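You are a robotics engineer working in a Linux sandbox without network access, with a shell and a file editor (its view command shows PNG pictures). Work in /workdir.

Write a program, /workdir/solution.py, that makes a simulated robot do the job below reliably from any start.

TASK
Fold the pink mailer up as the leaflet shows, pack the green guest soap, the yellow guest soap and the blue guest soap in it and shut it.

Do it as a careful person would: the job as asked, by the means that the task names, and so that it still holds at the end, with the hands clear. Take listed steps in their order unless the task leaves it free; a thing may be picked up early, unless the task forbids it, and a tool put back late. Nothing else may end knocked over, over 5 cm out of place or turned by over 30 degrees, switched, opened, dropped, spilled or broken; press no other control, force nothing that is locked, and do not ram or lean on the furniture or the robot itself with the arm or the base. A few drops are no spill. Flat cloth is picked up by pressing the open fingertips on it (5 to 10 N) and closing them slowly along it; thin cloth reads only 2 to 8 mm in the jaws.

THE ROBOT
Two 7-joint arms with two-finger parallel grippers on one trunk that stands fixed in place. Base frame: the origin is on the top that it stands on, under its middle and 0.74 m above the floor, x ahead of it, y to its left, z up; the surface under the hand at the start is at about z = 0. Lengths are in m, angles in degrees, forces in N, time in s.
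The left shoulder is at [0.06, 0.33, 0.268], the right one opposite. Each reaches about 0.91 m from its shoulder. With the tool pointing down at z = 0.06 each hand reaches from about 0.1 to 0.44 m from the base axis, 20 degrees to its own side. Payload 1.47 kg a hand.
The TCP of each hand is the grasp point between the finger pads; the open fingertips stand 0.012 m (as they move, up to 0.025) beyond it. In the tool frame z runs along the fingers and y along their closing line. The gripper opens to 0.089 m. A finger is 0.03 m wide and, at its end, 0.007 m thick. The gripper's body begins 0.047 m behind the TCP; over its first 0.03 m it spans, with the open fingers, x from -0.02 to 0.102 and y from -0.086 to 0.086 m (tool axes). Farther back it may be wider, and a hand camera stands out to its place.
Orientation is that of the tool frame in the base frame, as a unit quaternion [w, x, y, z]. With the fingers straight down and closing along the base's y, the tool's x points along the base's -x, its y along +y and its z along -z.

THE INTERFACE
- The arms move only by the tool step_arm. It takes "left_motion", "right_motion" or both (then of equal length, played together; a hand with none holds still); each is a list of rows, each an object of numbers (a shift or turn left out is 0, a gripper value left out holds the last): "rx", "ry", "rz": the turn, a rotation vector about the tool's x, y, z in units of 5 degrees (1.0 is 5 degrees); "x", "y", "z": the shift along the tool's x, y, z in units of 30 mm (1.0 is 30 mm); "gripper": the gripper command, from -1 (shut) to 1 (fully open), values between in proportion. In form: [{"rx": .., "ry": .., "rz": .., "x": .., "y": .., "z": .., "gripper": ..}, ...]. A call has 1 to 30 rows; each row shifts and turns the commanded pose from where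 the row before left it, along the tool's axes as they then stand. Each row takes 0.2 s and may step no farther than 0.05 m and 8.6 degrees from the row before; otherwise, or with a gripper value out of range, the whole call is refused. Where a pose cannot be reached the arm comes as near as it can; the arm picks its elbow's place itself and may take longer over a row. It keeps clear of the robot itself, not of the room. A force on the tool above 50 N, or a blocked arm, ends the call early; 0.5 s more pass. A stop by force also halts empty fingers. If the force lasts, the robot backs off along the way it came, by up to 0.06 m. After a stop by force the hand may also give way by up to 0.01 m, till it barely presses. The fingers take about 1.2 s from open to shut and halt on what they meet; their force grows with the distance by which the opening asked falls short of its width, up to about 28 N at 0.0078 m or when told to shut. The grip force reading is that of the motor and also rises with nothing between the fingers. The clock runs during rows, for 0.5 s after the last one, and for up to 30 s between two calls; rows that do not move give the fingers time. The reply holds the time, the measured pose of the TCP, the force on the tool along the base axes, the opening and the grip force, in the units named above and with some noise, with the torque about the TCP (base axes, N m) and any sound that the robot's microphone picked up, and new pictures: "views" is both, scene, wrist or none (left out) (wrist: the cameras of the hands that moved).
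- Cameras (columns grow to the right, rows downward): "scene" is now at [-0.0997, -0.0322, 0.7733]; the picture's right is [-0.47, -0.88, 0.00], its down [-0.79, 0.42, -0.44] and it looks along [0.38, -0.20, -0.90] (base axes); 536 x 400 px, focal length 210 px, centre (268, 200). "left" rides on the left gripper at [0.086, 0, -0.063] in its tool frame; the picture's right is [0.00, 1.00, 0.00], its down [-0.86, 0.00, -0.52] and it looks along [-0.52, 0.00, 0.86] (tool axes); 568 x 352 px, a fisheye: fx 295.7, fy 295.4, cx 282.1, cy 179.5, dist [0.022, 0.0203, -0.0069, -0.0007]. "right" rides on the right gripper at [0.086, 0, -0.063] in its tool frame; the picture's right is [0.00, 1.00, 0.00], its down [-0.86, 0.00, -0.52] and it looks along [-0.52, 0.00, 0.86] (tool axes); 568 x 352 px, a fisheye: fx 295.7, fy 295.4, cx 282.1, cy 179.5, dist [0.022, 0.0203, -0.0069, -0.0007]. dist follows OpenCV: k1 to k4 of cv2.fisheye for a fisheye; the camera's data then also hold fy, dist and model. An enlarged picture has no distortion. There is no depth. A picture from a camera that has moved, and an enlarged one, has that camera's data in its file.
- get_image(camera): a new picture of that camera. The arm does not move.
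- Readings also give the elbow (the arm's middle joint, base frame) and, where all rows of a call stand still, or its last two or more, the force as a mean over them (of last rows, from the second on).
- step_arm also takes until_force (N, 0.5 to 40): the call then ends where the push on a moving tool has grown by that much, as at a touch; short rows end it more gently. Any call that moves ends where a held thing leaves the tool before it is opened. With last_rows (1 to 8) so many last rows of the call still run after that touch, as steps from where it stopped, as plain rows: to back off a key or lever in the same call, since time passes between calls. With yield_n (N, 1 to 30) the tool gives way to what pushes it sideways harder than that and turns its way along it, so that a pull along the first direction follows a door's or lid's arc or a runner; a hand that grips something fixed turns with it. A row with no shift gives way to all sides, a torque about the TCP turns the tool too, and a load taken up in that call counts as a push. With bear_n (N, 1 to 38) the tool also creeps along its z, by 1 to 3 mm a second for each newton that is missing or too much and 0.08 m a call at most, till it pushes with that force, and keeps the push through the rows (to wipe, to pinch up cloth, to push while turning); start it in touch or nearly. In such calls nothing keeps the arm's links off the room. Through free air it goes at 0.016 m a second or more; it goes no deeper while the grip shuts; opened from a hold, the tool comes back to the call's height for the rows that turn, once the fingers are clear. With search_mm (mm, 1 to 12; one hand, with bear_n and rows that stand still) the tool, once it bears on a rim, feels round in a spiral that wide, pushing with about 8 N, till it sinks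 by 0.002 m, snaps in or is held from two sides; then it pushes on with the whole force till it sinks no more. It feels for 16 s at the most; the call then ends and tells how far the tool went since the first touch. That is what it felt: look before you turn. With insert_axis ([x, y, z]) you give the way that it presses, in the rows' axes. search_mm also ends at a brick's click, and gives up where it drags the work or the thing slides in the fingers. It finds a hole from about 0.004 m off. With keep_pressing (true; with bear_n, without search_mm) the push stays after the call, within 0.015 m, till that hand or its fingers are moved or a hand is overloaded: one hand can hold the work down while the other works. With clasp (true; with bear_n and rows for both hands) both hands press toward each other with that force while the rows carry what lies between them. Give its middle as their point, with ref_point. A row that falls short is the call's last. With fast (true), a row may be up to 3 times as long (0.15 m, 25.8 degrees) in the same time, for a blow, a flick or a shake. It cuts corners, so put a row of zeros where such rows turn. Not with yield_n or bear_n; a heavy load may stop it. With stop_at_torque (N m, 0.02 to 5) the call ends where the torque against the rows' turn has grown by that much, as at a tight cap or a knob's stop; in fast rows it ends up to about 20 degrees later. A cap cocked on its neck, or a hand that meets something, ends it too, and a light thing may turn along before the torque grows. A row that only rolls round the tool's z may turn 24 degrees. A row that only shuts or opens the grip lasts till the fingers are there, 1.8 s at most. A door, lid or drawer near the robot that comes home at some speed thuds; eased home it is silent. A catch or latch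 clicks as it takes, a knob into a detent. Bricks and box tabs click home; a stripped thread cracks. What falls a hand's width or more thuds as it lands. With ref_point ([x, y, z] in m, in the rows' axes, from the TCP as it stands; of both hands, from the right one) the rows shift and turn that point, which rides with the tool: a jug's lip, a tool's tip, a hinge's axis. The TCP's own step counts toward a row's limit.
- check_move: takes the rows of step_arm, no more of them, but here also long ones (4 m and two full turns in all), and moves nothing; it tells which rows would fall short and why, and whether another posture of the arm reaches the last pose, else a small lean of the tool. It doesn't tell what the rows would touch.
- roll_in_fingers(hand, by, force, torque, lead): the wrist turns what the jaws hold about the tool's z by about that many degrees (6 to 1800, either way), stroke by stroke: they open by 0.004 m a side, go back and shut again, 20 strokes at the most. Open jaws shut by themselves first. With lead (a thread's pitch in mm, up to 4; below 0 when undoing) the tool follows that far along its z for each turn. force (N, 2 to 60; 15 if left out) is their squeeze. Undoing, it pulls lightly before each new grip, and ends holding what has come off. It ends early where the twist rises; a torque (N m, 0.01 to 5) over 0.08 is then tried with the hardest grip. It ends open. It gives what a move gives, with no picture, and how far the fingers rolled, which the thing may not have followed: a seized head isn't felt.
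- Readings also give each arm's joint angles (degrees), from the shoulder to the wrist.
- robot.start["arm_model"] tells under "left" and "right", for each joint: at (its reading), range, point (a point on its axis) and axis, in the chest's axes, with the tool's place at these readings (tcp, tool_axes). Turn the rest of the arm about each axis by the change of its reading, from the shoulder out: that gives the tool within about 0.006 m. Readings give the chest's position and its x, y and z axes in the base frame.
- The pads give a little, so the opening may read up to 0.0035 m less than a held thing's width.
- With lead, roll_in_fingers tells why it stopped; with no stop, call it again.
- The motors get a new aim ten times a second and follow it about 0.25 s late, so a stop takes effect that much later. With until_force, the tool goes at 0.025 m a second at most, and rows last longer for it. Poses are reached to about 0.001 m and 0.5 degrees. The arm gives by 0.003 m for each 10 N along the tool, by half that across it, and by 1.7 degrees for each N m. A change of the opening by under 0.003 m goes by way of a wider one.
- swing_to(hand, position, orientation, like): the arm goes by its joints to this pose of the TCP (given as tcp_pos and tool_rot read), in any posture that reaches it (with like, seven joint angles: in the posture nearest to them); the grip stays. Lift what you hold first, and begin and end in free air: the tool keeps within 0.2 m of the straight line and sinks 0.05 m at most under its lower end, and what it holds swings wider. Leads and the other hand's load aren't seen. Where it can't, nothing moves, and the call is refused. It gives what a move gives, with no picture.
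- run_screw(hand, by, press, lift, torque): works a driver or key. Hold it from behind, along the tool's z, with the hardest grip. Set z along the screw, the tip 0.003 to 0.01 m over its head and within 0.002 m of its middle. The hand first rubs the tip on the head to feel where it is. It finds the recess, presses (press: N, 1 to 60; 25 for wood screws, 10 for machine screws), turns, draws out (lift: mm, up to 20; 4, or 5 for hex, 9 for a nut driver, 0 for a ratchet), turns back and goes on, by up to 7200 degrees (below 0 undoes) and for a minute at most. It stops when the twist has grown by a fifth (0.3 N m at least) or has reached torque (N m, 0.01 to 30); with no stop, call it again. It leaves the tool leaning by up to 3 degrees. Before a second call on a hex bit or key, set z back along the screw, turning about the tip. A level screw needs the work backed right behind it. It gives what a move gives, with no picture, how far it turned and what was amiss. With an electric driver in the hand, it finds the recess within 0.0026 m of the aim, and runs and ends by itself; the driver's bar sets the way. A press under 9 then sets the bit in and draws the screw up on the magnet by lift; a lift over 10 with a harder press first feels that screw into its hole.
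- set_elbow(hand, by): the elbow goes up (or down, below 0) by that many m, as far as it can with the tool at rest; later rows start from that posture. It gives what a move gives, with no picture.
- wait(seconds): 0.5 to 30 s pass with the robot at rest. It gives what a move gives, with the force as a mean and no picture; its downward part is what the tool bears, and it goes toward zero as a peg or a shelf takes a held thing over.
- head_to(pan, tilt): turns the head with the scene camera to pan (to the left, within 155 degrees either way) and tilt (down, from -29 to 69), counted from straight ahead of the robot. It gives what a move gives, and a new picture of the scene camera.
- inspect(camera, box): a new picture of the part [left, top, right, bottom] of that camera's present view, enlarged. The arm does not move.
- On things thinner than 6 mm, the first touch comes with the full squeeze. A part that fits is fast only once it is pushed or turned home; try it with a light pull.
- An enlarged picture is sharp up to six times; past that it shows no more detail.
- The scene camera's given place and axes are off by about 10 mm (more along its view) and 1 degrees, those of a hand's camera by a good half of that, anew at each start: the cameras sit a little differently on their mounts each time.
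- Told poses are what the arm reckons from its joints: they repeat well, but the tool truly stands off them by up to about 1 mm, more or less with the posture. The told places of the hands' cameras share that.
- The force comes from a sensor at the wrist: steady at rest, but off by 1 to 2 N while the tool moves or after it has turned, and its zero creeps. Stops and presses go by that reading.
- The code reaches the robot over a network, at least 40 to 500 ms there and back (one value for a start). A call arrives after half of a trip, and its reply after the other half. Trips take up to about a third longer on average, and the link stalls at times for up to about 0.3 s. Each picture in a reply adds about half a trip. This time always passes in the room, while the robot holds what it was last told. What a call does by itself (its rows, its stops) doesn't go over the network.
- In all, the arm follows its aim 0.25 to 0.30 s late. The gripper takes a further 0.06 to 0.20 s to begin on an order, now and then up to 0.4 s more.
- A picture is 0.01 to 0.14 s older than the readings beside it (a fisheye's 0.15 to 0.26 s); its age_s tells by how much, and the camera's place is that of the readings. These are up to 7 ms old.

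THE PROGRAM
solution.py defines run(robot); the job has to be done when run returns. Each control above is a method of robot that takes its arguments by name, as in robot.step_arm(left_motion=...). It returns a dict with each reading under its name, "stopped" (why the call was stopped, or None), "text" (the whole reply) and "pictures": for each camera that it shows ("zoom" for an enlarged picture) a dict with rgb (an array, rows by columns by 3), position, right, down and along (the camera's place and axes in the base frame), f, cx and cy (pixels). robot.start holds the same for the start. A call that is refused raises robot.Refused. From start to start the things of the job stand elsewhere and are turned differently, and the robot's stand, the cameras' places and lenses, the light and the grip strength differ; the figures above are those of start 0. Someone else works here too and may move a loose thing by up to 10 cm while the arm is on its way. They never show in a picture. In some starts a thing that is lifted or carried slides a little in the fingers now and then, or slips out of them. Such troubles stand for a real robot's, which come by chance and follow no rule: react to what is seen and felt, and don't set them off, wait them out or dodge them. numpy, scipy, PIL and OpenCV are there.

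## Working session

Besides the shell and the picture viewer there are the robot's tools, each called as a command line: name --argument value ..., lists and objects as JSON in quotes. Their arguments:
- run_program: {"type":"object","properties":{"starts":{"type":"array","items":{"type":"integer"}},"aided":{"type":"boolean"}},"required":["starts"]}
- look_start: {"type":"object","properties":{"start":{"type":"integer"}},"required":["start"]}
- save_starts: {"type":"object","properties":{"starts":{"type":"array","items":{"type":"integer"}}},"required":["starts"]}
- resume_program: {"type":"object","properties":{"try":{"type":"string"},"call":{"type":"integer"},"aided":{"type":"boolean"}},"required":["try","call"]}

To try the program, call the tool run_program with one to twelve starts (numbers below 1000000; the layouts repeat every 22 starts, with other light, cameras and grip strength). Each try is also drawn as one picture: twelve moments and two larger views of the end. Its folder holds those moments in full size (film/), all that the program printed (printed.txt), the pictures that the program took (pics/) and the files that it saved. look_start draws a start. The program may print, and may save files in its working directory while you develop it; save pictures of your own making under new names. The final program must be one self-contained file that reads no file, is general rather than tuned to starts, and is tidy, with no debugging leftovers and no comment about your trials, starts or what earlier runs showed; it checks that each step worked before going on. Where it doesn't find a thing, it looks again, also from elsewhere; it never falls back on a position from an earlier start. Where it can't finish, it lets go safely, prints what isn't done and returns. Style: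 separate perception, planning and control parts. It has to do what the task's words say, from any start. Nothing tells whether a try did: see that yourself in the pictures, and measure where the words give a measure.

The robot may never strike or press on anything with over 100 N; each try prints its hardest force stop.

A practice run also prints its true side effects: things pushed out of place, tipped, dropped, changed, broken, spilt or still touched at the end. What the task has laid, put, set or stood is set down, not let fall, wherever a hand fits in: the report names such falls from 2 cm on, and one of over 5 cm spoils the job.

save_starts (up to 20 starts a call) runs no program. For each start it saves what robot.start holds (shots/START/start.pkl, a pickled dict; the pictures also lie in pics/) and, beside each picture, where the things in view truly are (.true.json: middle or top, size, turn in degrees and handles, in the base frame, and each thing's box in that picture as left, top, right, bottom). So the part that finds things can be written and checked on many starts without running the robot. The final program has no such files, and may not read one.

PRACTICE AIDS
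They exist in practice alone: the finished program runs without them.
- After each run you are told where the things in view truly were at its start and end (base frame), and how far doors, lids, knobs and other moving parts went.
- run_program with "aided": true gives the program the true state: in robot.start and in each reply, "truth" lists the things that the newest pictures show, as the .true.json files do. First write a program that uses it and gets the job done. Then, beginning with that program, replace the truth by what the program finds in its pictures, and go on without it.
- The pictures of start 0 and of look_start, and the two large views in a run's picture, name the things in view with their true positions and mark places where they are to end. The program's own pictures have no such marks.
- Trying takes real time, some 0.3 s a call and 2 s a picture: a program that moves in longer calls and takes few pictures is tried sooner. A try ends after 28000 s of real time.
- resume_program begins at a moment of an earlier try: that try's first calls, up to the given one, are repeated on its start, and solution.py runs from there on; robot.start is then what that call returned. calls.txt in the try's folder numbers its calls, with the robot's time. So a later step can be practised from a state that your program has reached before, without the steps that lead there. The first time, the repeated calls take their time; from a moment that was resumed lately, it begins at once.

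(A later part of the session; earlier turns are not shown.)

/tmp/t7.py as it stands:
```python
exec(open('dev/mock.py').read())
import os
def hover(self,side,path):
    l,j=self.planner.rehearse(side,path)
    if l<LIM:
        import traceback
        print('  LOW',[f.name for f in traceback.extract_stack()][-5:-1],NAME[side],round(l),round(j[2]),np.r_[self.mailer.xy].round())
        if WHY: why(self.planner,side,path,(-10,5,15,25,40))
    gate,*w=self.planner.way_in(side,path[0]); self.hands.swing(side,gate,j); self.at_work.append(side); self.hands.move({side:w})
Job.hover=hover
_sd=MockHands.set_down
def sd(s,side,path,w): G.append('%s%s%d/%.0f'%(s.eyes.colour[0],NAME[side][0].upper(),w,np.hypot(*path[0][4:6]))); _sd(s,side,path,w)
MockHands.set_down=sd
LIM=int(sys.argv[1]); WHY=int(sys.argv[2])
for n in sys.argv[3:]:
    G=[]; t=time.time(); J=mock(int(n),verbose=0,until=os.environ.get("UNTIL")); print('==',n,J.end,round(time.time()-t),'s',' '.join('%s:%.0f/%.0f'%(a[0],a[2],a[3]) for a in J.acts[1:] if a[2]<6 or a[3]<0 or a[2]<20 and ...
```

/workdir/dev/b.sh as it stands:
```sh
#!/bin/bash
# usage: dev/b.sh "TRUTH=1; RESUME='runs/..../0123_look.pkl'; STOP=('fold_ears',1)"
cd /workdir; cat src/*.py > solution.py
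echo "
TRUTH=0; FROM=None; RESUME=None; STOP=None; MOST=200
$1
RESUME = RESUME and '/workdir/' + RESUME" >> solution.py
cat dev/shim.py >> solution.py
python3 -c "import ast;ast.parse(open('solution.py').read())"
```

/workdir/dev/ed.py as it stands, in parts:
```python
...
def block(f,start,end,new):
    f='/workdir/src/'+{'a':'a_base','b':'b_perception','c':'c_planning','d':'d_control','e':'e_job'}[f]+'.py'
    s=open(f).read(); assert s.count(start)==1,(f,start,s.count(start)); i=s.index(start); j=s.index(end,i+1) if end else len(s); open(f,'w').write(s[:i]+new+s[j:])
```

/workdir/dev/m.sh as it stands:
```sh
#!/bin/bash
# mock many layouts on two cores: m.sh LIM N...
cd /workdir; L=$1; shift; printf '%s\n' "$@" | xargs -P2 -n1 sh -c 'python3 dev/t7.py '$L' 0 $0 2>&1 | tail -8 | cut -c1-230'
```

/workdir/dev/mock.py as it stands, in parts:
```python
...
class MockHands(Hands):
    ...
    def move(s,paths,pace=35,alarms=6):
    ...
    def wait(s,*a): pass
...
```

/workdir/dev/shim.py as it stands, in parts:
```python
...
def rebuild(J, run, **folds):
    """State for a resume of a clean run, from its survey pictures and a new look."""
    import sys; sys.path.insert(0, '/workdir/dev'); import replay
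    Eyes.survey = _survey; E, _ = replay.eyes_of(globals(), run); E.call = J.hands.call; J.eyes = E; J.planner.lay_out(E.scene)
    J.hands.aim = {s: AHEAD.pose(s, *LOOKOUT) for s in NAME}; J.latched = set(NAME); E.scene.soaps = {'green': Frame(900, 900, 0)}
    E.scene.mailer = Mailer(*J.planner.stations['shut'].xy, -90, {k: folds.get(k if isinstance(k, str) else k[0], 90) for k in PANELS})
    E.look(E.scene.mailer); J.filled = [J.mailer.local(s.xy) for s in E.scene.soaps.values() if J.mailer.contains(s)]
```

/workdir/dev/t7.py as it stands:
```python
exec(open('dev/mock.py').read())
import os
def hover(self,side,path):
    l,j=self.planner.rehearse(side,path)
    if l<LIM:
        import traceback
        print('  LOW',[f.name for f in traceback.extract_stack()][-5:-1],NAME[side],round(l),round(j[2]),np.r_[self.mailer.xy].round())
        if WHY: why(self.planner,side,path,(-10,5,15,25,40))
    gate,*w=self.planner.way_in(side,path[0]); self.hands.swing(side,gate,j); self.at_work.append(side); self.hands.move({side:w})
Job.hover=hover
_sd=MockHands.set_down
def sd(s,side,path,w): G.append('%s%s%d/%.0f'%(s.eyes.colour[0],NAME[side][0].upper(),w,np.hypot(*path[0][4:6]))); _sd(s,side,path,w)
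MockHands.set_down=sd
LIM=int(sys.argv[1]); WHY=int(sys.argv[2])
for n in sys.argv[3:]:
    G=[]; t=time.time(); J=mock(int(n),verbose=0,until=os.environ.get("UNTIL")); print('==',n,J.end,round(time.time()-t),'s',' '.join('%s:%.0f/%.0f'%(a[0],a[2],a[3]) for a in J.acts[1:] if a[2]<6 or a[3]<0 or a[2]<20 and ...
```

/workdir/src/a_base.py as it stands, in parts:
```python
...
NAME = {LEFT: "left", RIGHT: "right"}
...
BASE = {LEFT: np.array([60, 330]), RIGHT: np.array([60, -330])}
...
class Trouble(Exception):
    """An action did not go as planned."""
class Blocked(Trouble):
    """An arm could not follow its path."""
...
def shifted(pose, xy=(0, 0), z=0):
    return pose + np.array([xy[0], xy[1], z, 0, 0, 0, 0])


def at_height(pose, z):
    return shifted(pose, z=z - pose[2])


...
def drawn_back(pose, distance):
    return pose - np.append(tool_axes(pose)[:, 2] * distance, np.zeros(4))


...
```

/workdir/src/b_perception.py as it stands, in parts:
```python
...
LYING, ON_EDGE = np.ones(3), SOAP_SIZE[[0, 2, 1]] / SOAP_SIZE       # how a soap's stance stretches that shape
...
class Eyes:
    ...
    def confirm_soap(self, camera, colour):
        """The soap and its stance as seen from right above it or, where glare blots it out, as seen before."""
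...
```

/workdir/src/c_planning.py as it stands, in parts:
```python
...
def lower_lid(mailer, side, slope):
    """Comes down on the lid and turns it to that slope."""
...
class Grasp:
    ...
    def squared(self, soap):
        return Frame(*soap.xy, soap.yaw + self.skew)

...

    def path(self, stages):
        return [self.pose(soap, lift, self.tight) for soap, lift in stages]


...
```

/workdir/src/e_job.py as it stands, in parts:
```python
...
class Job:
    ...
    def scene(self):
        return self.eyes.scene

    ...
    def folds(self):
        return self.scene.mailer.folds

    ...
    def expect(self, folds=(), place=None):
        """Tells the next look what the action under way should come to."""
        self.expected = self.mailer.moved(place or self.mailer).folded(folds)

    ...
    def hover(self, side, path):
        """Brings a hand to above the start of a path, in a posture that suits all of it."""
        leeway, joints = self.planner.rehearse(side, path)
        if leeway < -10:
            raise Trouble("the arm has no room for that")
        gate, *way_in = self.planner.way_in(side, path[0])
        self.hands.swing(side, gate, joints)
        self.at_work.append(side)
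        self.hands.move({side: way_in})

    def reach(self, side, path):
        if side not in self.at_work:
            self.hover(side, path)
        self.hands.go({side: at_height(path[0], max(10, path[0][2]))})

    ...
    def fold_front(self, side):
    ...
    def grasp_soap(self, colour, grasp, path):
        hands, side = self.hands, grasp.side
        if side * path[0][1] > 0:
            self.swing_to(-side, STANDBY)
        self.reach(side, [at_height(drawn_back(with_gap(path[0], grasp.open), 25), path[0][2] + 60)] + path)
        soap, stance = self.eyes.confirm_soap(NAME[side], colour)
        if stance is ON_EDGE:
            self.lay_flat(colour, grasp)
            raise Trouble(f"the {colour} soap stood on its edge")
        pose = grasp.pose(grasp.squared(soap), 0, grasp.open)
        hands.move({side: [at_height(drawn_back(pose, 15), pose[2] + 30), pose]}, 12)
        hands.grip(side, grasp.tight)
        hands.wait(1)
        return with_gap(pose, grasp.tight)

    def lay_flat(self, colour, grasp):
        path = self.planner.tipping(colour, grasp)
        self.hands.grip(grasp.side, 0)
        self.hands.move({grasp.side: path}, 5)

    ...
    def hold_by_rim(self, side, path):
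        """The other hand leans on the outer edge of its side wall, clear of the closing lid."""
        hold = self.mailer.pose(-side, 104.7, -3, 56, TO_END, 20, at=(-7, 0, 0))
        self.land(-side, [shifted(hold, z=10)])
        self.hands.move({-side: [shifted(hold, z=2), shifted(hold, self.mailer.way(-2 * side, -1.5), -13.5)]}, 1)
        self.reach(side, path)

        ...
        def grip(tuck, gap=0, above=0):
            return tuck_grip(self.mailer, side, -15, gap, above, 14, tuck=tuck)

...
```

```bash
cd /workdir; cat runs/121_start71/log.txt | cut -c1-250; cat runs/122_start68/log.txt | cut -c1-250
```

```text
LOOK #4 (256,55,-90.3) F=92 B=85 L=9 lFE=90 lBE=90 lO=90 lT=90 lI=90 rFE=90 rBE=90 rO=89 rT=90 rI=90 4.5s {'g': [266, 56, 181], 'y': [168, -420, 161], 'b': [239, 345, 5]}
ACT #4 pack_one [['yellow']]
  #5 step_ t2007 l[-185.1,48.2,329.9] F[0,-1,-1] g0.0 r[294.6,50.3,329.5] F[1,-1,-1] g65.6 
  #6 swing t2010 l[-185.1,48.2,329.9] F[0,-1,-1] g0.0 r[336.1,82.3,249.9] F[1,-1,-1] g65.6 
  #7 step_ t2012 l[-185.0,48.2,329.9] F[0,-1,-1] g0.0 r[479.1,-71.9,249.6] F[1,0,-1] g65.6 
  #8 step_ t2015 l[-185.1,48.2,329.9] F[0,-1,-1] g0.0 r[479.2,-72.2,72.9] F[1,-1,-1] g65.6 
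TROUBLE the yellow soap lies otherwise than planned for [('pack_one', 2025), ('move_one', 2034), ('move_soap', 2047), ('grasp_soap', 2058), ('f', 2247), ('confirm_soap', 828)]
  #10 step_ t2019 l[-185.0,48.2,329.9] F[0,-1,-1] g0.0 r[479.0,-72.0,249.9] F[1,-1,-1] g65.6 
  #11 step_ t2022 l[-185.0,48.2,329.9] F[0,-1,-1] g0.0 r[335.7,81.6,250.0] F[1,0,-1] g65.6 
  #12 step_ t2024 l[-185.0,48.2,329.9] F[0,-1,-1] g0.0 r[336.1,81.8,249.9] F[1,-1,-1] g0.0 
  #13 swing t2026 l[-185.0,48.2,329.9] F[0,-1,-1] g0.0 r[295.0,51.1,330.2] F[1,-1,-2] g0.0 
LOOK #17 (256,55,-90.2) F=92 B=86 L=5 lFE=90 lBE=90 lO=90 lT=90 lI=90 rFE=90 rBE=90 rO=89 rT=90 rI=90 4.6s {'g': [264, 56, 0], 'y': [174, -410, 178], 'b': [239, 345, 5]}
ACT #17 pack_one [['yellow']]
  #18 step_ t2036 l[-184.8,48.3,329.9] F[0,-1,-1] g0.0 r[295.3,50.2,330.2] F[1,-1,-1] g66.5 
  #19 swing t2038 l[-184.8,48.3,329.9] F[0,-1,-1] g0.0 r[336.2,81.3,250.2] F[1,-1,-1] g66.5 
  #20 step_ t2041 l[-184.8,48.3,329.8] F[0,-1,-1] g0.0 r[466.4,-66.5,250.3] F[1,-1,-1] g66.5 
  #21 step_ t2043 l[-184.8,48.4,329.9] F[0,-1,-1] g0.0 r[465.8,-66.6,72.9] F[1,-1,-1] g66.5 
  #23 step_ t2046 l[-184.8,48.3,329.9] F[0,-1,-1] g0.0 r[466.0,-66.6,73.1] F[1,-1,-1] g0.0 
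  #24 step_ t2052 l[-184.8,48.3,329.9] F[0,-1,-1] g0.0 r[477.0,-74.1,43.3] F[1,0,-1] g0.0 
TROUBLE the yellow soap stood on its edge [('pack_one', 2025), ('move_one', 2034), ('move_soap', 2047), ('grasp_soap', 2061)]
  #25 step_ t2055 l[-184.8,48.3,329.9] F[0,-1,-1] g0.0 r[476.9,-73.8,250.8] F[1,-1,-1] g0.0 
  #26 step_ t2058 l[-184.8,48.3,329.9] F[0,-1,-1] g0.0 r[335.4,80.9,250.9] F[1,-1,-1] g0.0 
  #27 swing t2061 l[-184.8,48.3,329.9] F[0,-1,-1] g0.0 r[294.9,50.4,329.9] F[1,-1,-2] g0.0 
LOOK #31 (256,55,-90.3) F=92 B=85 L=9 lFE=90 lBE=90 lO=90 lT=90 lI=90 rFE=90 rBE=90 rO=89 rT=90 rI=90 4.0s {'g': [266, 56, 180], 'y': [171, -443, 176], 'b': [239, 345, 4]}
LOOK #4 (286,-147,-91.1) F=94 B=90 L=91 T=90 lFE=90 lBE=90 lW=90 lO=90 lT=90 lI=90 rFE=90 rBE=90 rW=90 rO=89 rT=90 rI=90 3.1s {}
TRUE      (286,-148,-90.9) F=89 B=90 L=92 T=87 lFE=90 lBE=90 lW=94 lO=90 lT=87 lI=92 rFE=90 rBE=90 rW=96 rO=90 rT=86 rI=94 {}
ACT #4 press_lid [1]
  #5 swing t2020 l[-430.0,41.9,250.2] F[1,-1,0] g0.0 r[92.4,20.7,329.6] F[0,3,4] g0.0 
  #6 step_ t2023 l[-111.1,-3.9,249.7] F[1,-2,0] g0.0 r[92.4,20.6,329.7] F[0,3,4] g0.0 
  #7 step_ t2024 l[-111.2,-3.2,108.0] F[1,-1,-1] g0.0 r[92.4,20.6,329.7] F[0,3,4] g0.0 
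  #9 step_ t2026 l[-111.5,-3.1,63.0] F[2,-2,-1] g0.0 r[92.4,20.6,329.7] F[0,3,4] g0.0 
  #10 step_ t2032 l[-107.3,-0.9,51.7] F[-4,-6,26] g0.0 r[92.4,20.6,329.8] F[0,3,4] g0.0 
  #11 swing t2034 l[-107.2,-0.7,51.7] F[-3,-5,26] g0.0 r[133.1,51.9,249.5] F[0,0,1] g0.0 
  #12 step_ t2037 l[-107.1,-0.6,51.6] F[-3,-4,25] g0.0 r[-25.3,-22.8,249.9] F[0,0,0] g0.0 
  #13 step_ t2038 l[-107.1,-0.5,51.6] F[-2,-4,25] g0.0 r[-24.6,-22.7,63.7] F[0,-1,1] g0.0 
  #14 step_ t2043 l[-107.0,-0.3,51.6] F[-2,-4,24] g0.0 r[-25.0,-89.9,38.7] F[0,0,1] g0.0 
  #15 step_ t2046 l[-106.9,-0.3,51.6] F[-2,-3,24] g0.0 r[-24.6,-90.6,249.3] F[0,-1,0] g0.0 
  #16 step_ t2049 l[-106.9,-0.1,51.6] F[-1,-3,23] g0.0 r[133.7,52.5,250.0] F[0,1,2] g0.0 
  #17 step_ t2052 l[-112.3,-5.1,249.9] F[2,-1,-1] g0.0 r[133.3,52.4,249.5] F[0,1,2] g0.0 
  #18 step_ t2056 l[-428.3,41.1,249.9] F[1,-1,-1] g0.0 r[133.4,52.4,249.5] F[0,1,2] g0.0 
  #19 swing t2059 l[-387.9,11.6,330.0] F[1,-1,0] g0.0 r[133.4,52.4,249.5] F[0,1,2] g0.0 
  #20 swing t2062 l[-387.5,11.7,330.0] F[1,-1,0] g0.0 r[92.4,21.1,330.1] F[0,3,4] g0.0 
LOOK #24 (288,-151,-91.5) F=94 B=90 L=91 T=83 lFE=90 lBE=90 lW=90 lO=89 lT=90 lI=90 rFE=90 rBE=90 rW=90 rO=89 rT=89 rI=90 3.1s {}
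TRUE      (289,-152,-91.7) F=89 B=90 L=92 T=87 lFE=90 lBE=90 lW=94 lO=90 lT=87 lI=92 rFE=90 rBE=90 rW=96 rO=90 rT=86 rI=94 {}
```

```bash
cd /workdir && cat src/*.py > solution.py; cat runs/115_start68/printed.txt runs/115_start72/printed.txt | cut -c1-150; for f in $(grep -l "press_lid" runs/*/log.txt | tail -22); do awk -v f=$f '/^ACT/{a=$3} /^TRUE/{t=$0; if(a=="tuck_in"||a=="press_lid"){match(t,/ F=[0-9]+ B=[0-9]+ L=[0-9]+ T=[0-9]+/); s=s " | " a substr(t,RSTART,RLENGTH)}} /click|passed its limit/{if(a=="tuck_in"||a=="press_lid") s=s " [" a ($0~/click/?" click":" STOP") "]"} END{print substr(f,6,14), s}' $f; done
```

```text
park one: the fingers did not close on the soap
press lid: stopped in row 7 (right hand): the force on the tool passed its limit at 50 N (the readings are from after the stop); the commanded pose is
press lid: stopped in row 6 (right hand): the force on the tool passed its limit at 50 N (the readings are from after the stop); the commanded pose is
press lid: stopped in row 6 (right hand): the force on the tool passed its limit at 50 N (the readings are from after the stop); the commanded pose is
The mailer is folded, packed and shut.
press lid: stopped in row 7 (left hand): the force on the tool passed its limit at 50 N (the readings are from after the stop); the commanded pose is 
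press lid: stopped in row 6 (left hand): the force on the tool passed its limit at 50 N (the readings are from after the stop); the commanded pose is 
press lid: stopped in row 21 (right hand): the force on the tool passed its limit at 50 N (the readings are from after the stop); the commanded pose i
The mailer is folded, packed and shut.
082_start16/lo  | tuck_in F=83 B=91 L=71 T=98 | press_lid F=83 B=91 L=89 T=90
083_start16/lo  | press_lid F=89 B=91 L=90 T=89
087_start1/log  | tuck_in F=88 B=91 L=74 T=100 | press_lid F=89 B=91 L=90 T=89
087_start16/lo  | tuck_in F=88 B=91 L=74 T=100 | press_lid F=89 B=91 L=90 T=90
088_start0/log  | tuck_in F=89 B=91 L=74 T=101 | press_lid F=89 B=91 L=90 T=90
096_start8/log  | tuck_in F=88 B=91 L=74 T=100 | press_lid F=89 B=91 L=91 T=88
097_start19/lo  | tuck_in F=88 B=91 L=90 T=90 | press_lid F=88 B=91 L=90 T=90
097_start20/lo  | tuck_in F=83 B=91 L=89 T=90 | press_lid F=89 B=91 L=90 T=90
097_start21/lo  | tuck_in F=89 B=91 L=90 T=90 | press_lid F=89 B=91 L=90 T=90
097_start3/log  | tuck_in F=85 B=91 L=89 T=90 | press_lid F=87 B=91 L=90 T=89
097_start5/log  | tuck_in F=89 B=91 L=90 T=89 | press_lid F=89 B=91 L=91 T=89
098_start12/lo  | tuck_in F=89 B=91 L=91 T=89 | press_lid F=89 B=91 L=91 T=89
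098_start13/lo  | tuck_in F=87 B=91 L=89 T=90 | press_lid F=88 B=91 L=90 T=90
098_start17/lo  | tuck_in F=87 B=91 L=90 T=89 | press_lid F=88 B=91 L=90 T=89
098_start2/log  | tuck_in F=87 B=91 L=90 T=90 | press_lid F=89 B=91 L=91 T=89
098_start25/lo  | tuck_in F=88 B=91 L=89 T=90 | press_lid F=88 B=91 L=90 T=89
098_start36/lo  [tuck_in STOP] [tuck_in STOP] | tuck_in F=88 B=91 L=32 T=49 | tuck_in F=88 B=91 L=90 T=90 | press_lid F=88 B=91 L=90 T=89
098_start7/log  | tuck_in F=88 B=91 L=90 T=90 | press_lid F=89 B=91 L=91 T=89
120_start68/lo  [press_lid STOP] [press_lid STOP]
122_start68/lo  | press_lid F=89 B=90 L=92 T=87
```

```bash
cd /workdir && python3 - <<'E'
import sys; sys.path.insert(0,'dev'); from ed import *
block('e','        lid, front = lower_lid(self.mailer, side, 182)','        self.pressed = True','''        lid, front = lower_lid(self.mailer, side, 181), fold_front(self.mailer, side, 90, -25)
        front = [at_height(lid[-1], 70), at_height(front[0], 70)] + front + front[:1]
        self.hold_by_rim(side, lid + front)
        self.expect({"lid": 180 - self.folds["back"], "tuck": 90})
        self.hands.move({side: lid}, 2)
        self.hands.move({side: front}, 8)
''')
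E
dev/b.sh "MOST=8
def main(J):
    if J.hands.last['t'] < 1991.5:
        rebuild(J, '115_start71', bottom=0, lid=0, tuck=0, wing=0); J.scene.soaps['yellow'] = Frame(174, -410, 178); J.attempt(J.pack_one, ['yellow']); J.attempt(J.pack_one, ['yellow'])
    else:
        rebuild(J, '115_start68', bottom=0, lid=84); J.attempt(J.press_lid, J.planner.lead)
"; (OMP_NUM_THREADS=1 dev/m.sh -5 $(seq 0 21) > /tmp/mock.txt 2>&1 &)
```

```text
(no output)
```

resume_program --try "115_start68" --call 876 --aided true

```text
start 68: the program ran to its end; ended at 2072 s after 26 calls; force stops 0; side effects: none; picture: runs/123_start68/film.png
truly, at the start (base frame, m): pink mailer middle [0.126, -0.131, 0.002], turned -96.0 degrees; green guest soap middle [0.252, 0.125, 0.01], turned -144.0 degrees; pink mailer inside top [0.13, -0.131, 0.003], turned -96.0 degrees; yellow guest soap middle [0.136, 0.158, 0.01], turned -82.0 degrees; blue guest soap middle [0.264, -0.462, 0.01], turned 91.0 degrees; mailer leaflet middle [0.496, -0.241, 0.133], turned -100.0 degrees; pink mailer left lid wing middle [0.292, -0.036, 0.002], turned to 0.0 degrees (shut 90.0, open 0.0); pink mailer tuck flap middle [0.352, -0.154, 0.002], turned to -0.0 degrees (shut 90.0, open 0.0); pink mailer lid middle [0.279, -0.147, 0.002], turned to -0.0 degrees (shut 90.0, open 0.0); pink mailer left back ear middle [0.215, -0.017, 0.002], turned to 0.0 degrees (shut 90.0, open 0.0); pink mailer back wall middle [0.203, -0.139, 0.002], turned to -0.0 degrees (shut 90.0, open 0.0); coffee soap bar middle [0.378, 0.23, 0.029], turned -92.0 degrees; pink mailer left outer wall middle [0.139, -0.002, 0.002], turned to -0.0 degrees (shut 90.0, open 0.0); pink mailer right lid wing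 middle [0.269, -0.257, 0.002], turned to 0.0 degrees (shut 90.0, open 0.0); pink mailer left wall top middle [0.142, 0.028, 0.002], turned to -0.0 degrees (shut 90.0, open 0.0); pink mailer left inner wall middle [0.145, 0.057, 0.002], turned to 0.0 degrees (shut 90.0, open 0.0)
truly, at the end (base frame, m): pink mailer middle [0.289, -0.152, 0.002], turned -91.0 degrees; pink mailer right wall top middle [0.286, -0.253, 0.055], turned to 85.5 degrees (shut 90.0, open 0.0); pink mailer lid middle [0.29, -0.152, 0.053], turned to 91.9 degrees (shut 90.0, open 0.0); pink mailer right lid wing middle [0.288, -0.242, 0.034], turned to 95.7 degrees (shut 90.0, open 0.0); pink mailer right inner wall middle [0.287, -0.249, 0.029], turned to 93.7 degrees (shut 90.0, open 0.0); pink mailer right outer wall middle [0.286, -0.256, 0.028], turned to 89.5 degrees (shut 90.0, open 0.0); mailer leaflet middle [0.496, -0.241, 0.133], turned -100.0 degrees; coffee soap bar middle [0.378, 0.23, 0.029], turned -92.0 degrees; pink mailer back wall middle [0.34, -0.154, 0.028], turned to 90.3 degrees (shut 90.0, open 0.0); pink mailer tuck flap middle [0.241, -0.151, 0.027], turned to 87.4 degrees (shut 90.0, open 0.0); pink mailer front wall middle [0.237, -0.151, 0.028], turned to 88.8 degrees (shut 90.0, open 0.0); pink mailer left wall top middle [0.292, -0.052, 0.055], turned to 87.1 degrees (shut 90.0, open 0.0); pink mailer left lid wing middle [0.293, -0.062, 0.034], turned to 93.7 degrees (shut 90.0, open 0.0); pink mailer left inner wall middle [0.292, -0.056, 0.029], turned to 92.1 degrees (shut 90.0, open 0.0); pink mailer left outer wall middle [0.292, -0.049, 0.028], turned to 89.5 degrees (shut 90.0, open 0.0); pink mailer left front ear middle [0.262, -0.051, 0.027], turned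 to 89.5 degrees (shut 90.0, open 0.0)
truly, parts that move: pink mailer left lid wing turns from 90 (shut) to 0 (open) degrees: 0 at the start, 0 to 93.7 on the way, 93.7 at the end; pink mailer tuck flap turns from 90 (shut) to 0 (open) degrees: -0 at the start, -0 to 87.4 on the way, 87.4 at the end; pink mailer lid turns from 90 (shut) to 0 (open) degrees: -0 at the start, -0 to 92.3 on the way, 91.9 at the end; pink mailer left back ear turns from 90 (shut) to 0 (open) degrees: 0 at the start, 0 to 0 on the way, 0 at the end; pink mailer back wall turns from 90 (shut) to 0 (open) degrees: -0 at the start, -0 to 90.3 on the way, 90.3 at the end; pink mailer left outer wall turns from 90 (shut) to 0 (open) degrees: -0 at the start, -0 to 90.5 on the way, 89.5 at the end; pink mailer right lid wing turns from 90 (shut) to 0 (open) degrees: 0 at the start, 0 to 95.7 on the way, 95.7 at the end; pink mailer left wall top turns from 90 (shut) to 0 (open) degrees: -0 at the start, -0 to 87.1 on the way, 87.1 at the end
The mailer is folded, packed and shut.
```

resume_program --try "115_start71" --call 748

```text
start 71: the program ran to its end; ended at 2109 s after 43 calls; force stops 0; side effects: none; picture: runs/124_start71/film.png
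truly, at the start (base frame, m): pink mailer middle [0.141, -0.133, 0.002], turned 71.0 degrees; green guest soap middle [0.072, -0.49, 0.01], turned -75.0 degrees; pink mailer inside top [0.137, -0.131, 0.003], turned 71.0 degrees; yellow guest soap middle [0.227, -0.483, 0.01], turned -163.0 degrees; blue guest soap middle [0.11, 0.125, 0.01], turned -66.0 degrees; coffee soap bar middle [-0.128, -0.58, 0.029], turned 88.0 degrees; pink mailer right front ear middle [0.252, -0.041, 0.002], turned to -0.0 degrees (shut 90.0, open 0.0); pink mailer right inner wall middle [0.201, 0.046, 0.002], turned to -0.0 degrees (shut 90.0, open 0.0); pink mailer right wall top middle [0.192, 0.019, 0.002], turned to -0.0 degrees (shut 90.0, open 0.0); pink mailer right outer wall middle [0.182, -0.009, 0.002], turned to -0.0 degrees (shut 90.0, open 0.0); pink mailer front wall middle [0.215, -0.157, 0.002], turned to 0.0 degrees (shut 90.0, open 0.0)
truly, at the end (base frame, m): pink mailer middle [0.255, 0.054, 0.002], turned -90.0 degrees; green guest soap middle [0.263, 0.057, 0.013], turned 179.0 degrees; pink mailer inside top [0.259, 0.054, 0.003], turned -90.0 degrees; yellow guest soap middle [0.262, -0.001, 0.013], turned 0.0 degrees; blue guest soap middle [0.239, 0.345, 0.01], turned 5.0 degrees; pink mailer tuck flap middle [0.306, 0.054, 0.177], turned to 0.4 degrees (shut 90.0, open 0.0); pink mailer left lid wing middle [0.308, 0.165, 0.105], turned to 0.2 degrees (shut 90.0, open 0.0); pink mailer right lid wing middle [0.308, -0.057, 0.105], turned to 0.0 degrees (shut 90.0, open 0.0); pink mailer lid middle [0.308, 0.054, 0.104], turned to 6.1 degrees (shut 90.0, open 0.0); pink mailer left wall top middle [0.255, 0.154, 0.055], turned to 86.1 degrees (shut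 90.0, open 0.0); pink mailer left outer wall middle [0.255, 0.157, 0.028], turned to 89.4 degrees (shut 90.0, open 0.0); pink mailer left inner wall middle [0.255, 0.15, 0.029], turned to 93.1 degrees (shut 90.0, open 0.0); pink mailer right wall top middle [0.255, -0.047, 0.055], turned to 86.3 degrees (shut 90.0, open 0.0); pink mailer back wall middle [0.308, 0.054, 0.028], turned to 85.9 degrees (shut 90.0, open 0.0); pink mailer right outer wall middle [0.255, -0.05, 0.028], turned to 89.4 degrees (shut 90.0, open 0.0); pink mailer right inner wall middle [0.255, -0.043, 0.029], turned to 92.9 degrees (shut 90.0, open 0.0)
truly, parts that move: pink mailer right front ear turns from 90 (shut) to 0 (open) degrees: -0 at the start, -0 to -0 on the way, -0 at the end; pink mailer right inner wall turns from 90 (shut) to 0 (open) degrees: -0 at the start, -0 to 92.9 on the way, 92.9 at the end; pink mailer right wall top turns from 90 (shut) to 0 (open) degrees: -0 at the start, -0 to 86.3 on the way, 86.3 at the end; pink mailer right outer wall turns from 90 (shut) to 0 (open) degrees: -0 at the start, -0 to 89.5 on the way, 89.4 at the end; pink mailer front wall turns from 90 (shut) to 0 (open) degrees: 0 at the start, 0 to 89.5 on the way, 89.5 at the end; pink mailer tuck flap turns from 90 (shut) to 0 (open) degrees: 0.4 at the start, 0.4 to 0.4 on the way, 0.4 at the end; pink mailer left lid wing turns from 90 (shut) to 0 (open) degrees: 0.2 at the start, 0.2 to 0.2 on the way, 0.2 at the end; pink mailer right lid wing turns from 90 (shut) to 0 (open) degrees: 0 at the start, 0 to 0 on the way, 0 at the end
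pack one: the yellow soap stood on its edge
The mailer is folded, packed and shut.
```

```bash
cd /workdir && cat src/*.py > solution.py; grep -v '^  #' runs/124_start71/log.txt | cut -c1-250; sed -n '11,14p;$p' runs/123_start68/log.txt | cut -c1-250; cat /tmp/mock.txt
```

```text
LOOK #4 (256,55,-90.3) F=92 B=85 L=9 lFE=90 lBE=90 lO=90 lT=90 lI=90 rFE=90 rBE=90 rO=89 rT=90 rI=90 4.4s {'g': [266, 56, 181], 'y': [168, -420, 160], 'b': [239, 345, 4]}
ACT #4 pack_one [['yellow']]
TROUBLE the yellow soap stood on its edge [('pack_one', 2025), ('move_one', 2034), ('move_soap', 2047), ('grasp_soap', 2061)]
LOOK #18 (256,55,-90.2) F=92 B=86 L=5 lFE=90 lBE=90 lO=90 lT=90 lI=90 rFE=90 rBE=90 rO=89 rT=90 rI=90 4.8s {'g': [264, 56, 180], 'y': [172, -444, -4], 'b': [239, 345, 5]}
ACT #18 pack_one [['yellow']]
LOOK #42 (256,54,-90.0) F=92 B=85 L=10 lFE=90 lBE=90 lO=90 lT=90 lI=90 rFE=90 rBE=90 rO=89 rT=90 rI=90 5.1s {'g': [265, 57, -2], 'y': [264, 0, 0], 'b': [239, 345, 5]}
  #13 step_ t2039 l[-107.0,-0.5,51.5] F[-3,-6,25] g0.0 r[-24.5,-22.4,64.3] F[0,0,1] g0.0 
  #14 step_ t2041 l[-106.9,-0.4,51.5] F[-3,-5,25] g0.0 r[-24.8,-22.5,53.9] F[0,0,0] g0.0 
  #15 step_ t2046 l[-106.5,-0.3,51.5] F[-2,-5,24] g0.0 r[-24.8,-89.9,39.0] F[0,0,0] g0.0 
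  #16 step_ t2049 l[-106.5,-0.2,51.5] F[-2,-5,24] g0.0 r[-24.7,-89.9,249.6] F[0,0,0] g0.0 
TRUE      (289,-152,-91.7) F=89 B=90 L=92 T=87 lFE=90 lBE=90 lW=94 lO=90 lT=87 lI=92 rFE=90 rBE=90 rW=96 rO=90 rT=86 rI=94 {}
== 0 done 36 s  clasps 2 gL45/22 yL45/0 bR45/15 gL45/15 yL45/15 slowest 4
== 1 done 46 s  clasps 2 gL45/0 yL70/38 yL45/15 bR45/15 bR45/15 gL45/15 yL45/15 slowest 8
== 2 done 33 s  clasps 2 gL45/0 yL45/15 bR45/15 gL45/15 yL45/15 slowest 9
== 4 done 28 s  clasps 2 bR70/22 gL45/15 yL45/15 bR45/15 slowest 6
== 3 done 89 s pack_one:160/-16 clasps 5 gR45/30 yL70/22 yL45/15 bL45/15 gR45/15 slowest 44
== 5 done 41 s  clasps 5 bL45/15 gR45/15 yR45/15 bL45/15 slowest 12
== 6 done 30 s  clasps 2 gL45/15 bR45/0 gL45/15 yL45/15 bR45/15 slowest 3
== 7 done 43 s  clasps 4 bL70/46 bL45/15 gR45/15 yR45/15 bL45/15 slowest 5
== 8 done 32 s  clasps 2 gL45/0 yL70/15 bR45/15 gL45/15 yL45/15 bR45/15 slowest 7
== 9 done 27 s  clasps 2 bR45/0 gL45/15 yL45/15 bR45/15 slowest 3
== 10 done 36 s  clasps 2 gL45/0 yL45/22 bR45/15 gL45/15 yL45/15 slowest 8
== 11 done 45 s  clasps 2 gL45/0 yL70/30 bR70/15 bR45/15 gL45/15 yL45/15 slowest 13
  LOW ['fold_ears', 'hold_for_side', 'hold_down', 'reach'] right -5 29 [275.  90.]
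== 12 done 35 s stand_lid:82/-4 fold_ears:10/-6 clasps 3 bR70/0 gL45/15 yL45/15 bR45/15 slowest 4
== 13 done 31 s  clasps 2 gL70/15 yL45/0 bR45/15 gL45/15 yL45/15 slowest 7
== 14 done 26 s clasp:117/-0 clasps 4 bL45/22 gR45/15 yR45/15 bL45/15 slowest 5
== 15 done 25 s  clasps 3 gL45/0 yL45/22 bR45/15 gL45/15 yL45/15 slowest 5
```

```bash
cd /workdir && python3 - <<'E'
import sys; sys.path.insert(0,'dev'); from ed import *
sub('c','''    def path(self, stages):
        return [self.pose(soap, lift, self.tight) for soap, lift in stages]
''','''    def approach(self, soap):
        """The open hand comes straight down, but beside its arm's base it comes in under the shoulder from outside."""
        pose = self.pose(self.squared(soap), 0, self.open)
        outward = pose[:2] - BASE[self.side]
        aside = outward * np.clip(135 / np.linalg.norm(outward) - 1, 0, 0.13)
        return [shifted(pose, aside, 60), shifted(pose, 0.6 * aside, 30), pose]

    def path(self, stages):
        return [self.pose(soap, lift, self.tight) for soap, lift in stages]
''')
block('e','        self.reach(side, [at_height(drawn_back(with_gap','    def lay_flat','''        self.reach(side, grasp.approach(self.scene.soaps[colour]) + path)
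        soap, stance = self.eyes.confirm_soap(NAME[side], colour)
        if stance is ON_EDGE:
            self.lay_flat(colour, grasp)
            raise Trouble(f"the {colour} soap stood on its edge")
        hands.move({side: grasp.approach(soap)[1:]}, 12)
        hands.grip(side, grasp.tight)
        hands.wait(1)
        return hands.aim[side]

''')
sub('e','raise Trouble("the arm has no room for that")','raise Blocked("the arm has no room for that")')
E
tail -7 /tmp/mock.txt; dev/b.sh "MOST=4"; (OMP_NUM_THREADS=1 dev/m.sh -5 3 1 7 11 > /tmp/mock2.txt 2>&1 &)
```

```text
  LOW ['fold_ears', 'hold_for_side', 'hold_down', 'reach'] right -5 29 [275.  90.]
== 12 done 35 s stand_lid:82/-4 fold_ears:10/-6 clasps 3 bR70/0 gL45/15 yL45/15 bR45/15 slowest 4
== 13 done 31 s  clasps 2 gL70/15 yL45/0 bR45/15 gL45/15 yL45/15 slowest 7
== 14 done 26 s clasp:117/-0 clasps 4 bL45/22 gR45/15 yR45/15 bL45/15 slowest 5
== 15 done 25 s  clasps 3 gL45/0 yL45/22 bR45/15 gL45/15 yL45/15 slowest 5
== 16 done 38 s  clasps 2 gL45/0 yL45/22 bR45/15 bR45/15 gL45/15 yL45/15 slowest 12
== 17 done 24 s  clasps 2 gL45/0 yL45/15 bR45/0 bR45/15 gL45/15 yL45/15 slowest 3
```

run_program --starts '[69,47,25]'

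```text
start 69: the program ran to its end; ended at 263 s after 105 calls; force stops 0; side effects: none; picture: runs/125_start69/film.png
truly, at the start (base frame, m): pink mailer middle [0.146, 0.171, 0.002], turned 92.0 degrees; green guest soap middle [0.164, -0.28, 0.01], turned -13.0 degrees; pink mailer inside top [0.142, 0.171, 0.003], turned 92.0 degrees; yellow guest soap middle [0.148, -0.144, 0.01], turned 175.0 degrees; blue guest soap middle [0.097, 0.501, 0.01], turned -23.0 degrees; pink mailer left front ear middle [0.228, 0.052, 0.002], turned to -0.0 degrees (shut 90.0, open 0.0); pink mailer front wall middle [0.224, 0.174, 0.002], turned to 0.0 degrees (shut 90.0, open 0.0); pink mailer left outer wall middle [0.151, 0.041, 0.002], turned to -0.0 degrees (shut 90.0, open 0.0); pink mailer left wall top middle [0.153, 0.011, 0.002], turned to -0.0 degrees (shut 90.0, open 0.0); pink mailer right front ear middle [0.217, 0.296, 0.002], turned to -0.0 degrees (shut 90.0, open 0.0); pink mailer left inner wall middle [0.154, -0.018, 0.002], turned to 0.0 degrees (shut 90.0, open 0.0); pink mailer right outer wall middle [0.14, 0.301, 0.002], turned to -0.0 degrees (shut 90.0, open 0.0)
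truly, at the end (base frame, m): pink mailer middle [0.243, -0.037, 0.002], turned 129.0 degrees; green guest soap middle [0.239, -0.361, 0.01], turned -10.0 degrees; pink mailer inside top [0.24, -0.039, 0.003], turned 129.0 degrees; yellow guest soap middle [0.237, 0.507, 0.01], turned -135.0 degrees; blue guest soap middle [0.097, 0.501, 0.01], turned -23.0 degrees; pink mailer left back ear middle [0.26, -0.18, 0.002], turned to 0.0 degrees (shut 90.0, open 0.0); pink mailer left inner wall middle [0.362, -0.184, 0.002], turned to -0.0 degrees (shut 90.0, open 0.0); pink mailer left wall top middle [0.343, -0.161, 0.002], turned to 0.0 degrees (shut 90.0, open 0.0); pink mailer left outer wall middle [0.325, -0.138, 0.002], turned to 0.0 degrees (shut 90.0, open 0.0); pink mailer left lid wing middle [0.192, -0.221, 0.002], turned to 0.0 degrees (shut 90.0, open 0.0); pink mailer right front ear middle [0.225, 0.106, 0.002], turned to 1.0 degrees (shut 90.0, open 0.0); pink mailer left front ear middle [0.379, -0.084, 0.002], turned to 1.3 degrees (shut 90.0, open 0.0); pink mailer back wall middle [0.182, -0.086, 0.002], turned to 0.0 degrees (shut 90.0, open 0.0); pink mailer lid middle [0.123, -0.134, 0.002], turned to 0.0 degrees (shut 90.0, open 0.0); pink mailer right inner wall middle [0.124, 0.11, 0.002], turned to -0.0 degrees (shut 90.0, open 0.0); pink mailer right wall top middle [0.142, 0.087, 0.002], turned to -0.0 degrees (shut 90.0, open 0.0)
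truly, parts that move: pink mailer left front ear turns from 90 (shut) to 0 (open) degrees: -0 at the start, -0 to 2 on the way, 1.3 at the end; pink mailer front wall turns from 90 (shut) to 0 (open) degrees: 0 at the start, 0 to 0 on the way, 0 at the end; pink mailer left outer wall turns from 90 (shut) to 0 (open) degrees: -0 at the start, -0 to -0 on the way, 0 at the end; pink mailer left wall top turns from 90 (shut) to 0 (open) degrees: -0 at the start, -0 to -0 on the way, 0 at the end; pink mailer right front ear turns from 90 (shut) to 0 (open) degrees: -0 at the start, -0 to 2.9 on the way, 1 at the end; pink mailer left inner wall turns from 90 (shut) to 0 (open) degrees: 0 at the start, 0 to 0 on the way, -0 at the end; pink mailer right outer wall turns from 90 (shut) to 0 (open) degrees: -0 at the start, -0 to -0 on the way, 0 at the end; pink mailer right wall top turns from 90 (shut) to 0 (open) degrees: 0 at the start, 0 to 0 on the way, -0 at the end
Not done, nor anything after it: dev stop.

start 47: the program ran to its end; ended at 270 s after 106 calls; force stops 0; side effects: none; picture: runs/125_start47/film.png
truly, at the start (base frame, m): pink mailer middle [0.146, 0.171, 0.002], turned 92.0 degrees; green guest soap middle [0.164, -0.28, 0.01], turned -13.0 degrees; pink mailer inside top [0.142, 0.171, 0.003], turned 92.0 degrees; yellow guest soap middle [0.148, -0.144, 0.01], turned 175.0 degrees; blue guest soap middle [0.097, 0.501, 0.01], turned -23.0 degrees; pink mailer left front ear middle [0.228, 0.052, 0.002], turned to -0.0 degrees (shut 90.0, open 0.0); pink mailer front wall middle [0.224, 0.174, 0.002], turned to 0.0 degrees (shut 90.0, open 0.0); pink mailer left outer wall middle [0.151, 0.041, 0.002],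 turned to -0.0 degrees (shut 90.0, open 0.0); pink mailer left wall top middle [0.153, 0.011, 0.002], turned to -0.0 degrees (shut 90.0, open 0.0); pink mailer left inner wall middle [0.154, -0.018, 0.002], turned to 0.0 degrees (shut 90.0, open 0.0); pink mailer right front ear middle [0.217, 0.296, 0.002], turned to -0.0 degrees (shut 90.0, open 0.0); pink mailer right inner wall middle [0.138, 0.359, 0.002], turned to 0.0 degrees (shut 90.0, open 0.0); pink mailer right wall top middle [0.139, 0.331, 0.002], turned to 0.0 degrees (shut 90.0, open 0.0)
truly, at the end (base frame, m): pink mailer middle [0.242, -0.037, 0.002], turned 129.0 degrees; green guest soap middle [0.239, -0.346, 0.01], turned -5.0 degrees; pink mailer inside top [0.239, -0.039, 0.003], turned 129.0 degrees; yellow guest soap middle [0.236, 0.508, 0.01], turned -135.0 degrees; blue guest soap middle [0.097, 0.501, 0.01], turned -23.0 degrees; pink mailer left back ear middle [0.259, -0.18, 0.002], turned to 0.0 degrees (shut 90.0, open 0.0); pink mailer left inner wall middle [0.36, -0.184, 0.002], turned to -0.0 degrees (shut 90.0, open 0.0); pink mailer left wall top middle [0.342, -0.161, 0.002], turned to 0.0 degrees (shut 90.0, open 0.0); pink mailer left outer wall middle [0.323, -0.138, 0.002], turned to 0.0 degrees (shut 90.0, open 0.0); pink mailer left lid wing middle [0.191, -0.221, 0.002], turned to 0.1 degrees (shut 90.0, open 0.0); pink mailer right front ear middle [0.225, 0.106, 0.002], turned to 1.0 degrees (shut 90.0, open 0.0); pink mailer left front ear middle [0.378, -0.084, 0.002], turned to 1.3 degrees (shut 90.0, open 0.0); pink mailer back wall middle [0.181, -0.086, 0.002], turned to 0.0 degrees (shut 90.0, open 0.0); pink mailer lid middle [0.122, -0.134, 0.002], turned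 to 0.0 degrees (shut 90.0, open 0.0); pink mailer right inner wall middle [0.123, 0.11, 0.002], turned to -0.0 degrees (shut 90.0, open 0.0); pink mailer right wall top middle [0.142, 0.088, 0.002], turned to 0.0 degrees (shut 90.0, open 0.0)
truly, parts that move: pink mailer left front ear turns from 90 (shut) to 0 (open) degrees: -0 at the start, -0 to 2.5 on the way, 1.3 at the end; pink mailer front wall turns from 90 (shut) to 0 (open) degrees: 0 at the start, -0.1 to 0.1 on the way, 0.1 at the end; pink mailer left outer wall turns from 90 (shut) to 0 (open) degrees: -0 at the start, -0 to -0 on the way, 0 at the end; pink mailer left wall top turns from 90 (shut) to 0 (open) degrees: -0 at the start, -0 to -0 on the way, 0 at the end; pink mailer left inner wall turns from 90 (shut) to 0 (open) degrees: 0 at the start, 0 to 0 on the way, -0 at the end; pink mailer right front ear turns from 90 (shut) to 0 (open) degrees: -0 at the start, -0 to 2.6 on the way, 1 at the end; pink mailer right inner wall turns from 90 (shut) to 0 (open) degrees: 0 at the start, 0 to 0 on the way, -0 at the end; pink mailer right wall top turns from 90 (shut) to 0 (open) degrees: 0 at the start, 0 to 0 on the way, 0 at the end
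Not done, nor anything after it: dev stop.

start 25: the program ran to its end; ended at 257 s after 104 calls; force stops 0; side effects: none; picture: runs/125_start25/film.png
truly, at the start (base frame, m): pink mailer middle [0.146, 0.171, 0.002], turned 92.0 degrees; green guest soap middle [0.164, -0.28, 0.01], turned -13.0 degrees; pink mailer inside top [0.142, 0.171, 0.003], turned 92.0 degrees; yellow guest soap middle [0.148, -0.144, 0.01], turned 175.0 degrees; blue guest soap middle [0.097, 0.501, 0.01], turned -23.0 degrees; pink mailer left front ear middle [0.228, 0.052, 0.002], turned to -0.0 degrees (shut 90.0, open 0.0); pink mailer front wall middle [0.224, 0.174, 0.002], turned to 0.0 degrees (shut 90.0, open 0.0); pink mailer left outer wall middle [0.151, 0.041, 0.002], turned to -0.0 degrees (shut 90.0, open 0.0); pink mailer left wall top middle [0.153, 0.011, 0.002], turned to -0.0 degrees (shut 90.0, open 0.0); pink mailer right front ear middle [0.217, 0.296, 0.002], turned to -0.0 degrees (shut 90.0, open 0.0); pink mailer left inner wall middle [0.154, -0.018, 0.002], turned to 0.0 degrees (shut 90.0, open 0.0); pink mailer right inner wall middle [0.138, 0.359, 0.002], turned to 0.0 degrees (shut 90.0, open 0.0); pink mailer right wall top middle [0.139, 0.33, 0.002], turned to 0.0 degrees (shut 90.0, open 0.0); pink mailer right outer wall middle [0.14, 0.301, 0.002], turned to -0.0 degrees (shut 90.0, open 0.0)
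truly, at the end (base frame, m): pink mailer middle [0.243, -0.037, 0.002], turned 129.0 degrees; green guest soap middle [0.235, -0.36, 0.01], turned -11.0 degrees; pink mailer inside top [0.24, -0.039, 0.003], turned 129.0 degrees; yellow guest soap middle [0.237, 0.508, 0.01], turned -134.0 degrees; blue guest soap middle [0.097, 0.501, 0.01], turned -23.0 degrees; pink mailer left back ear middle [0.261, -0.18, 0.002], turned to 0.0 degrees (shut 90.0, open 0.0); pink mailer left inner wall middle [0.362, -0.183, 0.002], turned to -0.0 degrees (shut 90.0, open 0.0); pink mailer left wall top middle [0.344, -0.161, 0.002], turned to 0.0 degrees (shut 90.0, open 0.0); pink mailer left outer wall middle [0.325, -0.138, 0.002], turned to 0.0 degrees (shut 90.0, open 0.0); pink mailer left lid wing middle [0.193, -0.221, 0.002], turned to 0.0 degrees (shut 90.0, open 0.0); pink mailer right front ear middle [0.225, 0.106, 0.002], turned to 1.0 degrees (shut 90.0, open 0.0); pink mailer left front ear middle [0.38, -0.083, 0.002], turned to 1.3 degrees (shut 90.0, open 0.0); pink mailer back wall middle [0.182, -0.086, 0.002], turned to -0.0 degrees (shut 90.0, open 0.0); pink mailer lid middle [0.123, -0.134, 0.002], turned to 0.0 degrees (shut 90.0, open 0.0); pink mailer right inner wall middle [0.124, 0.11, 0.002], turned to -0.0 degrees (shut 90.0, open 0.0); pink mailer right wall top middle [0.142, 0.087, 0.002], turned to 0.0 degrees (shut 90.0, open 0.0)
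truly, parts that move: pink mailer left front ear turns from 90 (shut) to 0 (open) degrees: -0 at the start, -0 to 2.4 on the way, 1.3 at the end; pink mailer front wall turns from 90 (shut) to 0 (open) degrees: 0 at the start, -0.1 to 0 on the way, 0 at the end; pink mailer left outer wall turns from 90 (shut) to 0 (open) degrees: -0 at the start, -0 to -0 on the way, 0 at the end; pink mailer left wall top turns from 90 (shut) to 0 (open) degrees: -0 at the start, -0 to -0 on the way, 0 at the end; pink mailer right front ear turns from 90 (shut) to 0 (open) degrees: -0 at the start, -0 to 2.7 on the way, 1 at the end; pink mailer left inner wall turns from 90 (shut) to 0 (open) degrees: 0 at the start, 0 to 0 on the way, -0 at the end; pink mailer right inner wall turns from 90 (shut) to 0 (open) degrees: 0 at the start, 0 to 0 on the way, -0 at the end; pink mailer right wall top turns from 90 (shut) to 0 (open) degrees: 0 at the start, 0 to 0 on the way, 0 at the end
Not done, nor anything after it: dev stop.
```

```bash
cd /workdir && cat src/*.py > solution.py; cat /tmp/mock2.txt; for s in 69 47 25; do grep "ACT\|short\|TROUBLE" runs/125_start$s/log.txt | cut -c1-270; done
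```

```text
== 1 done 145 s  clasps 2 gL45/0 yL70/38 yL45/15 bR45/15 bR45/15 gL45/15 yL45/15 slowest 8
== 7 done 125 s  clasps 4 bL70/46 bL45/15 gR45/15 yR45/15 bL45/15 slowest 8
== 3 done 289 s pack_one:160/-13 clasps 5 gR45/30 yL70/22 yL45/15 bL45/15 gR45/15 slowest 50
== 11 done 60 s  clasps 2 gL45/0 yL70/30 bR70/15 bR45/15 gL45/15 yL45/15 slowest 13
ACT #0 survey []
ACT #29 park_one [['green', 'yellow']]
ACT #51 park_one [['yellow']]
ACT #79 clasp [[105.0, 10.0]]
ACT #104 clasp [[105.0, 10.0]]
ACT #0 survey []
ACT #29 park_one [['green', 'yellow']]
ACT #52 park_one [['yellow']]
ACT #81 clasp [[103.0, 10.0]]
ACT #105 clasp [[103.0, 10.0]]
ACT #0 survey []
ACT #29 park_one [['green', 'yellow']]
ACT #51 park_one [['yellow']]
ACT #78 clasp [[105.0, 10.0]]
ACT #103 clasp [[105.0, 10.0]]
```

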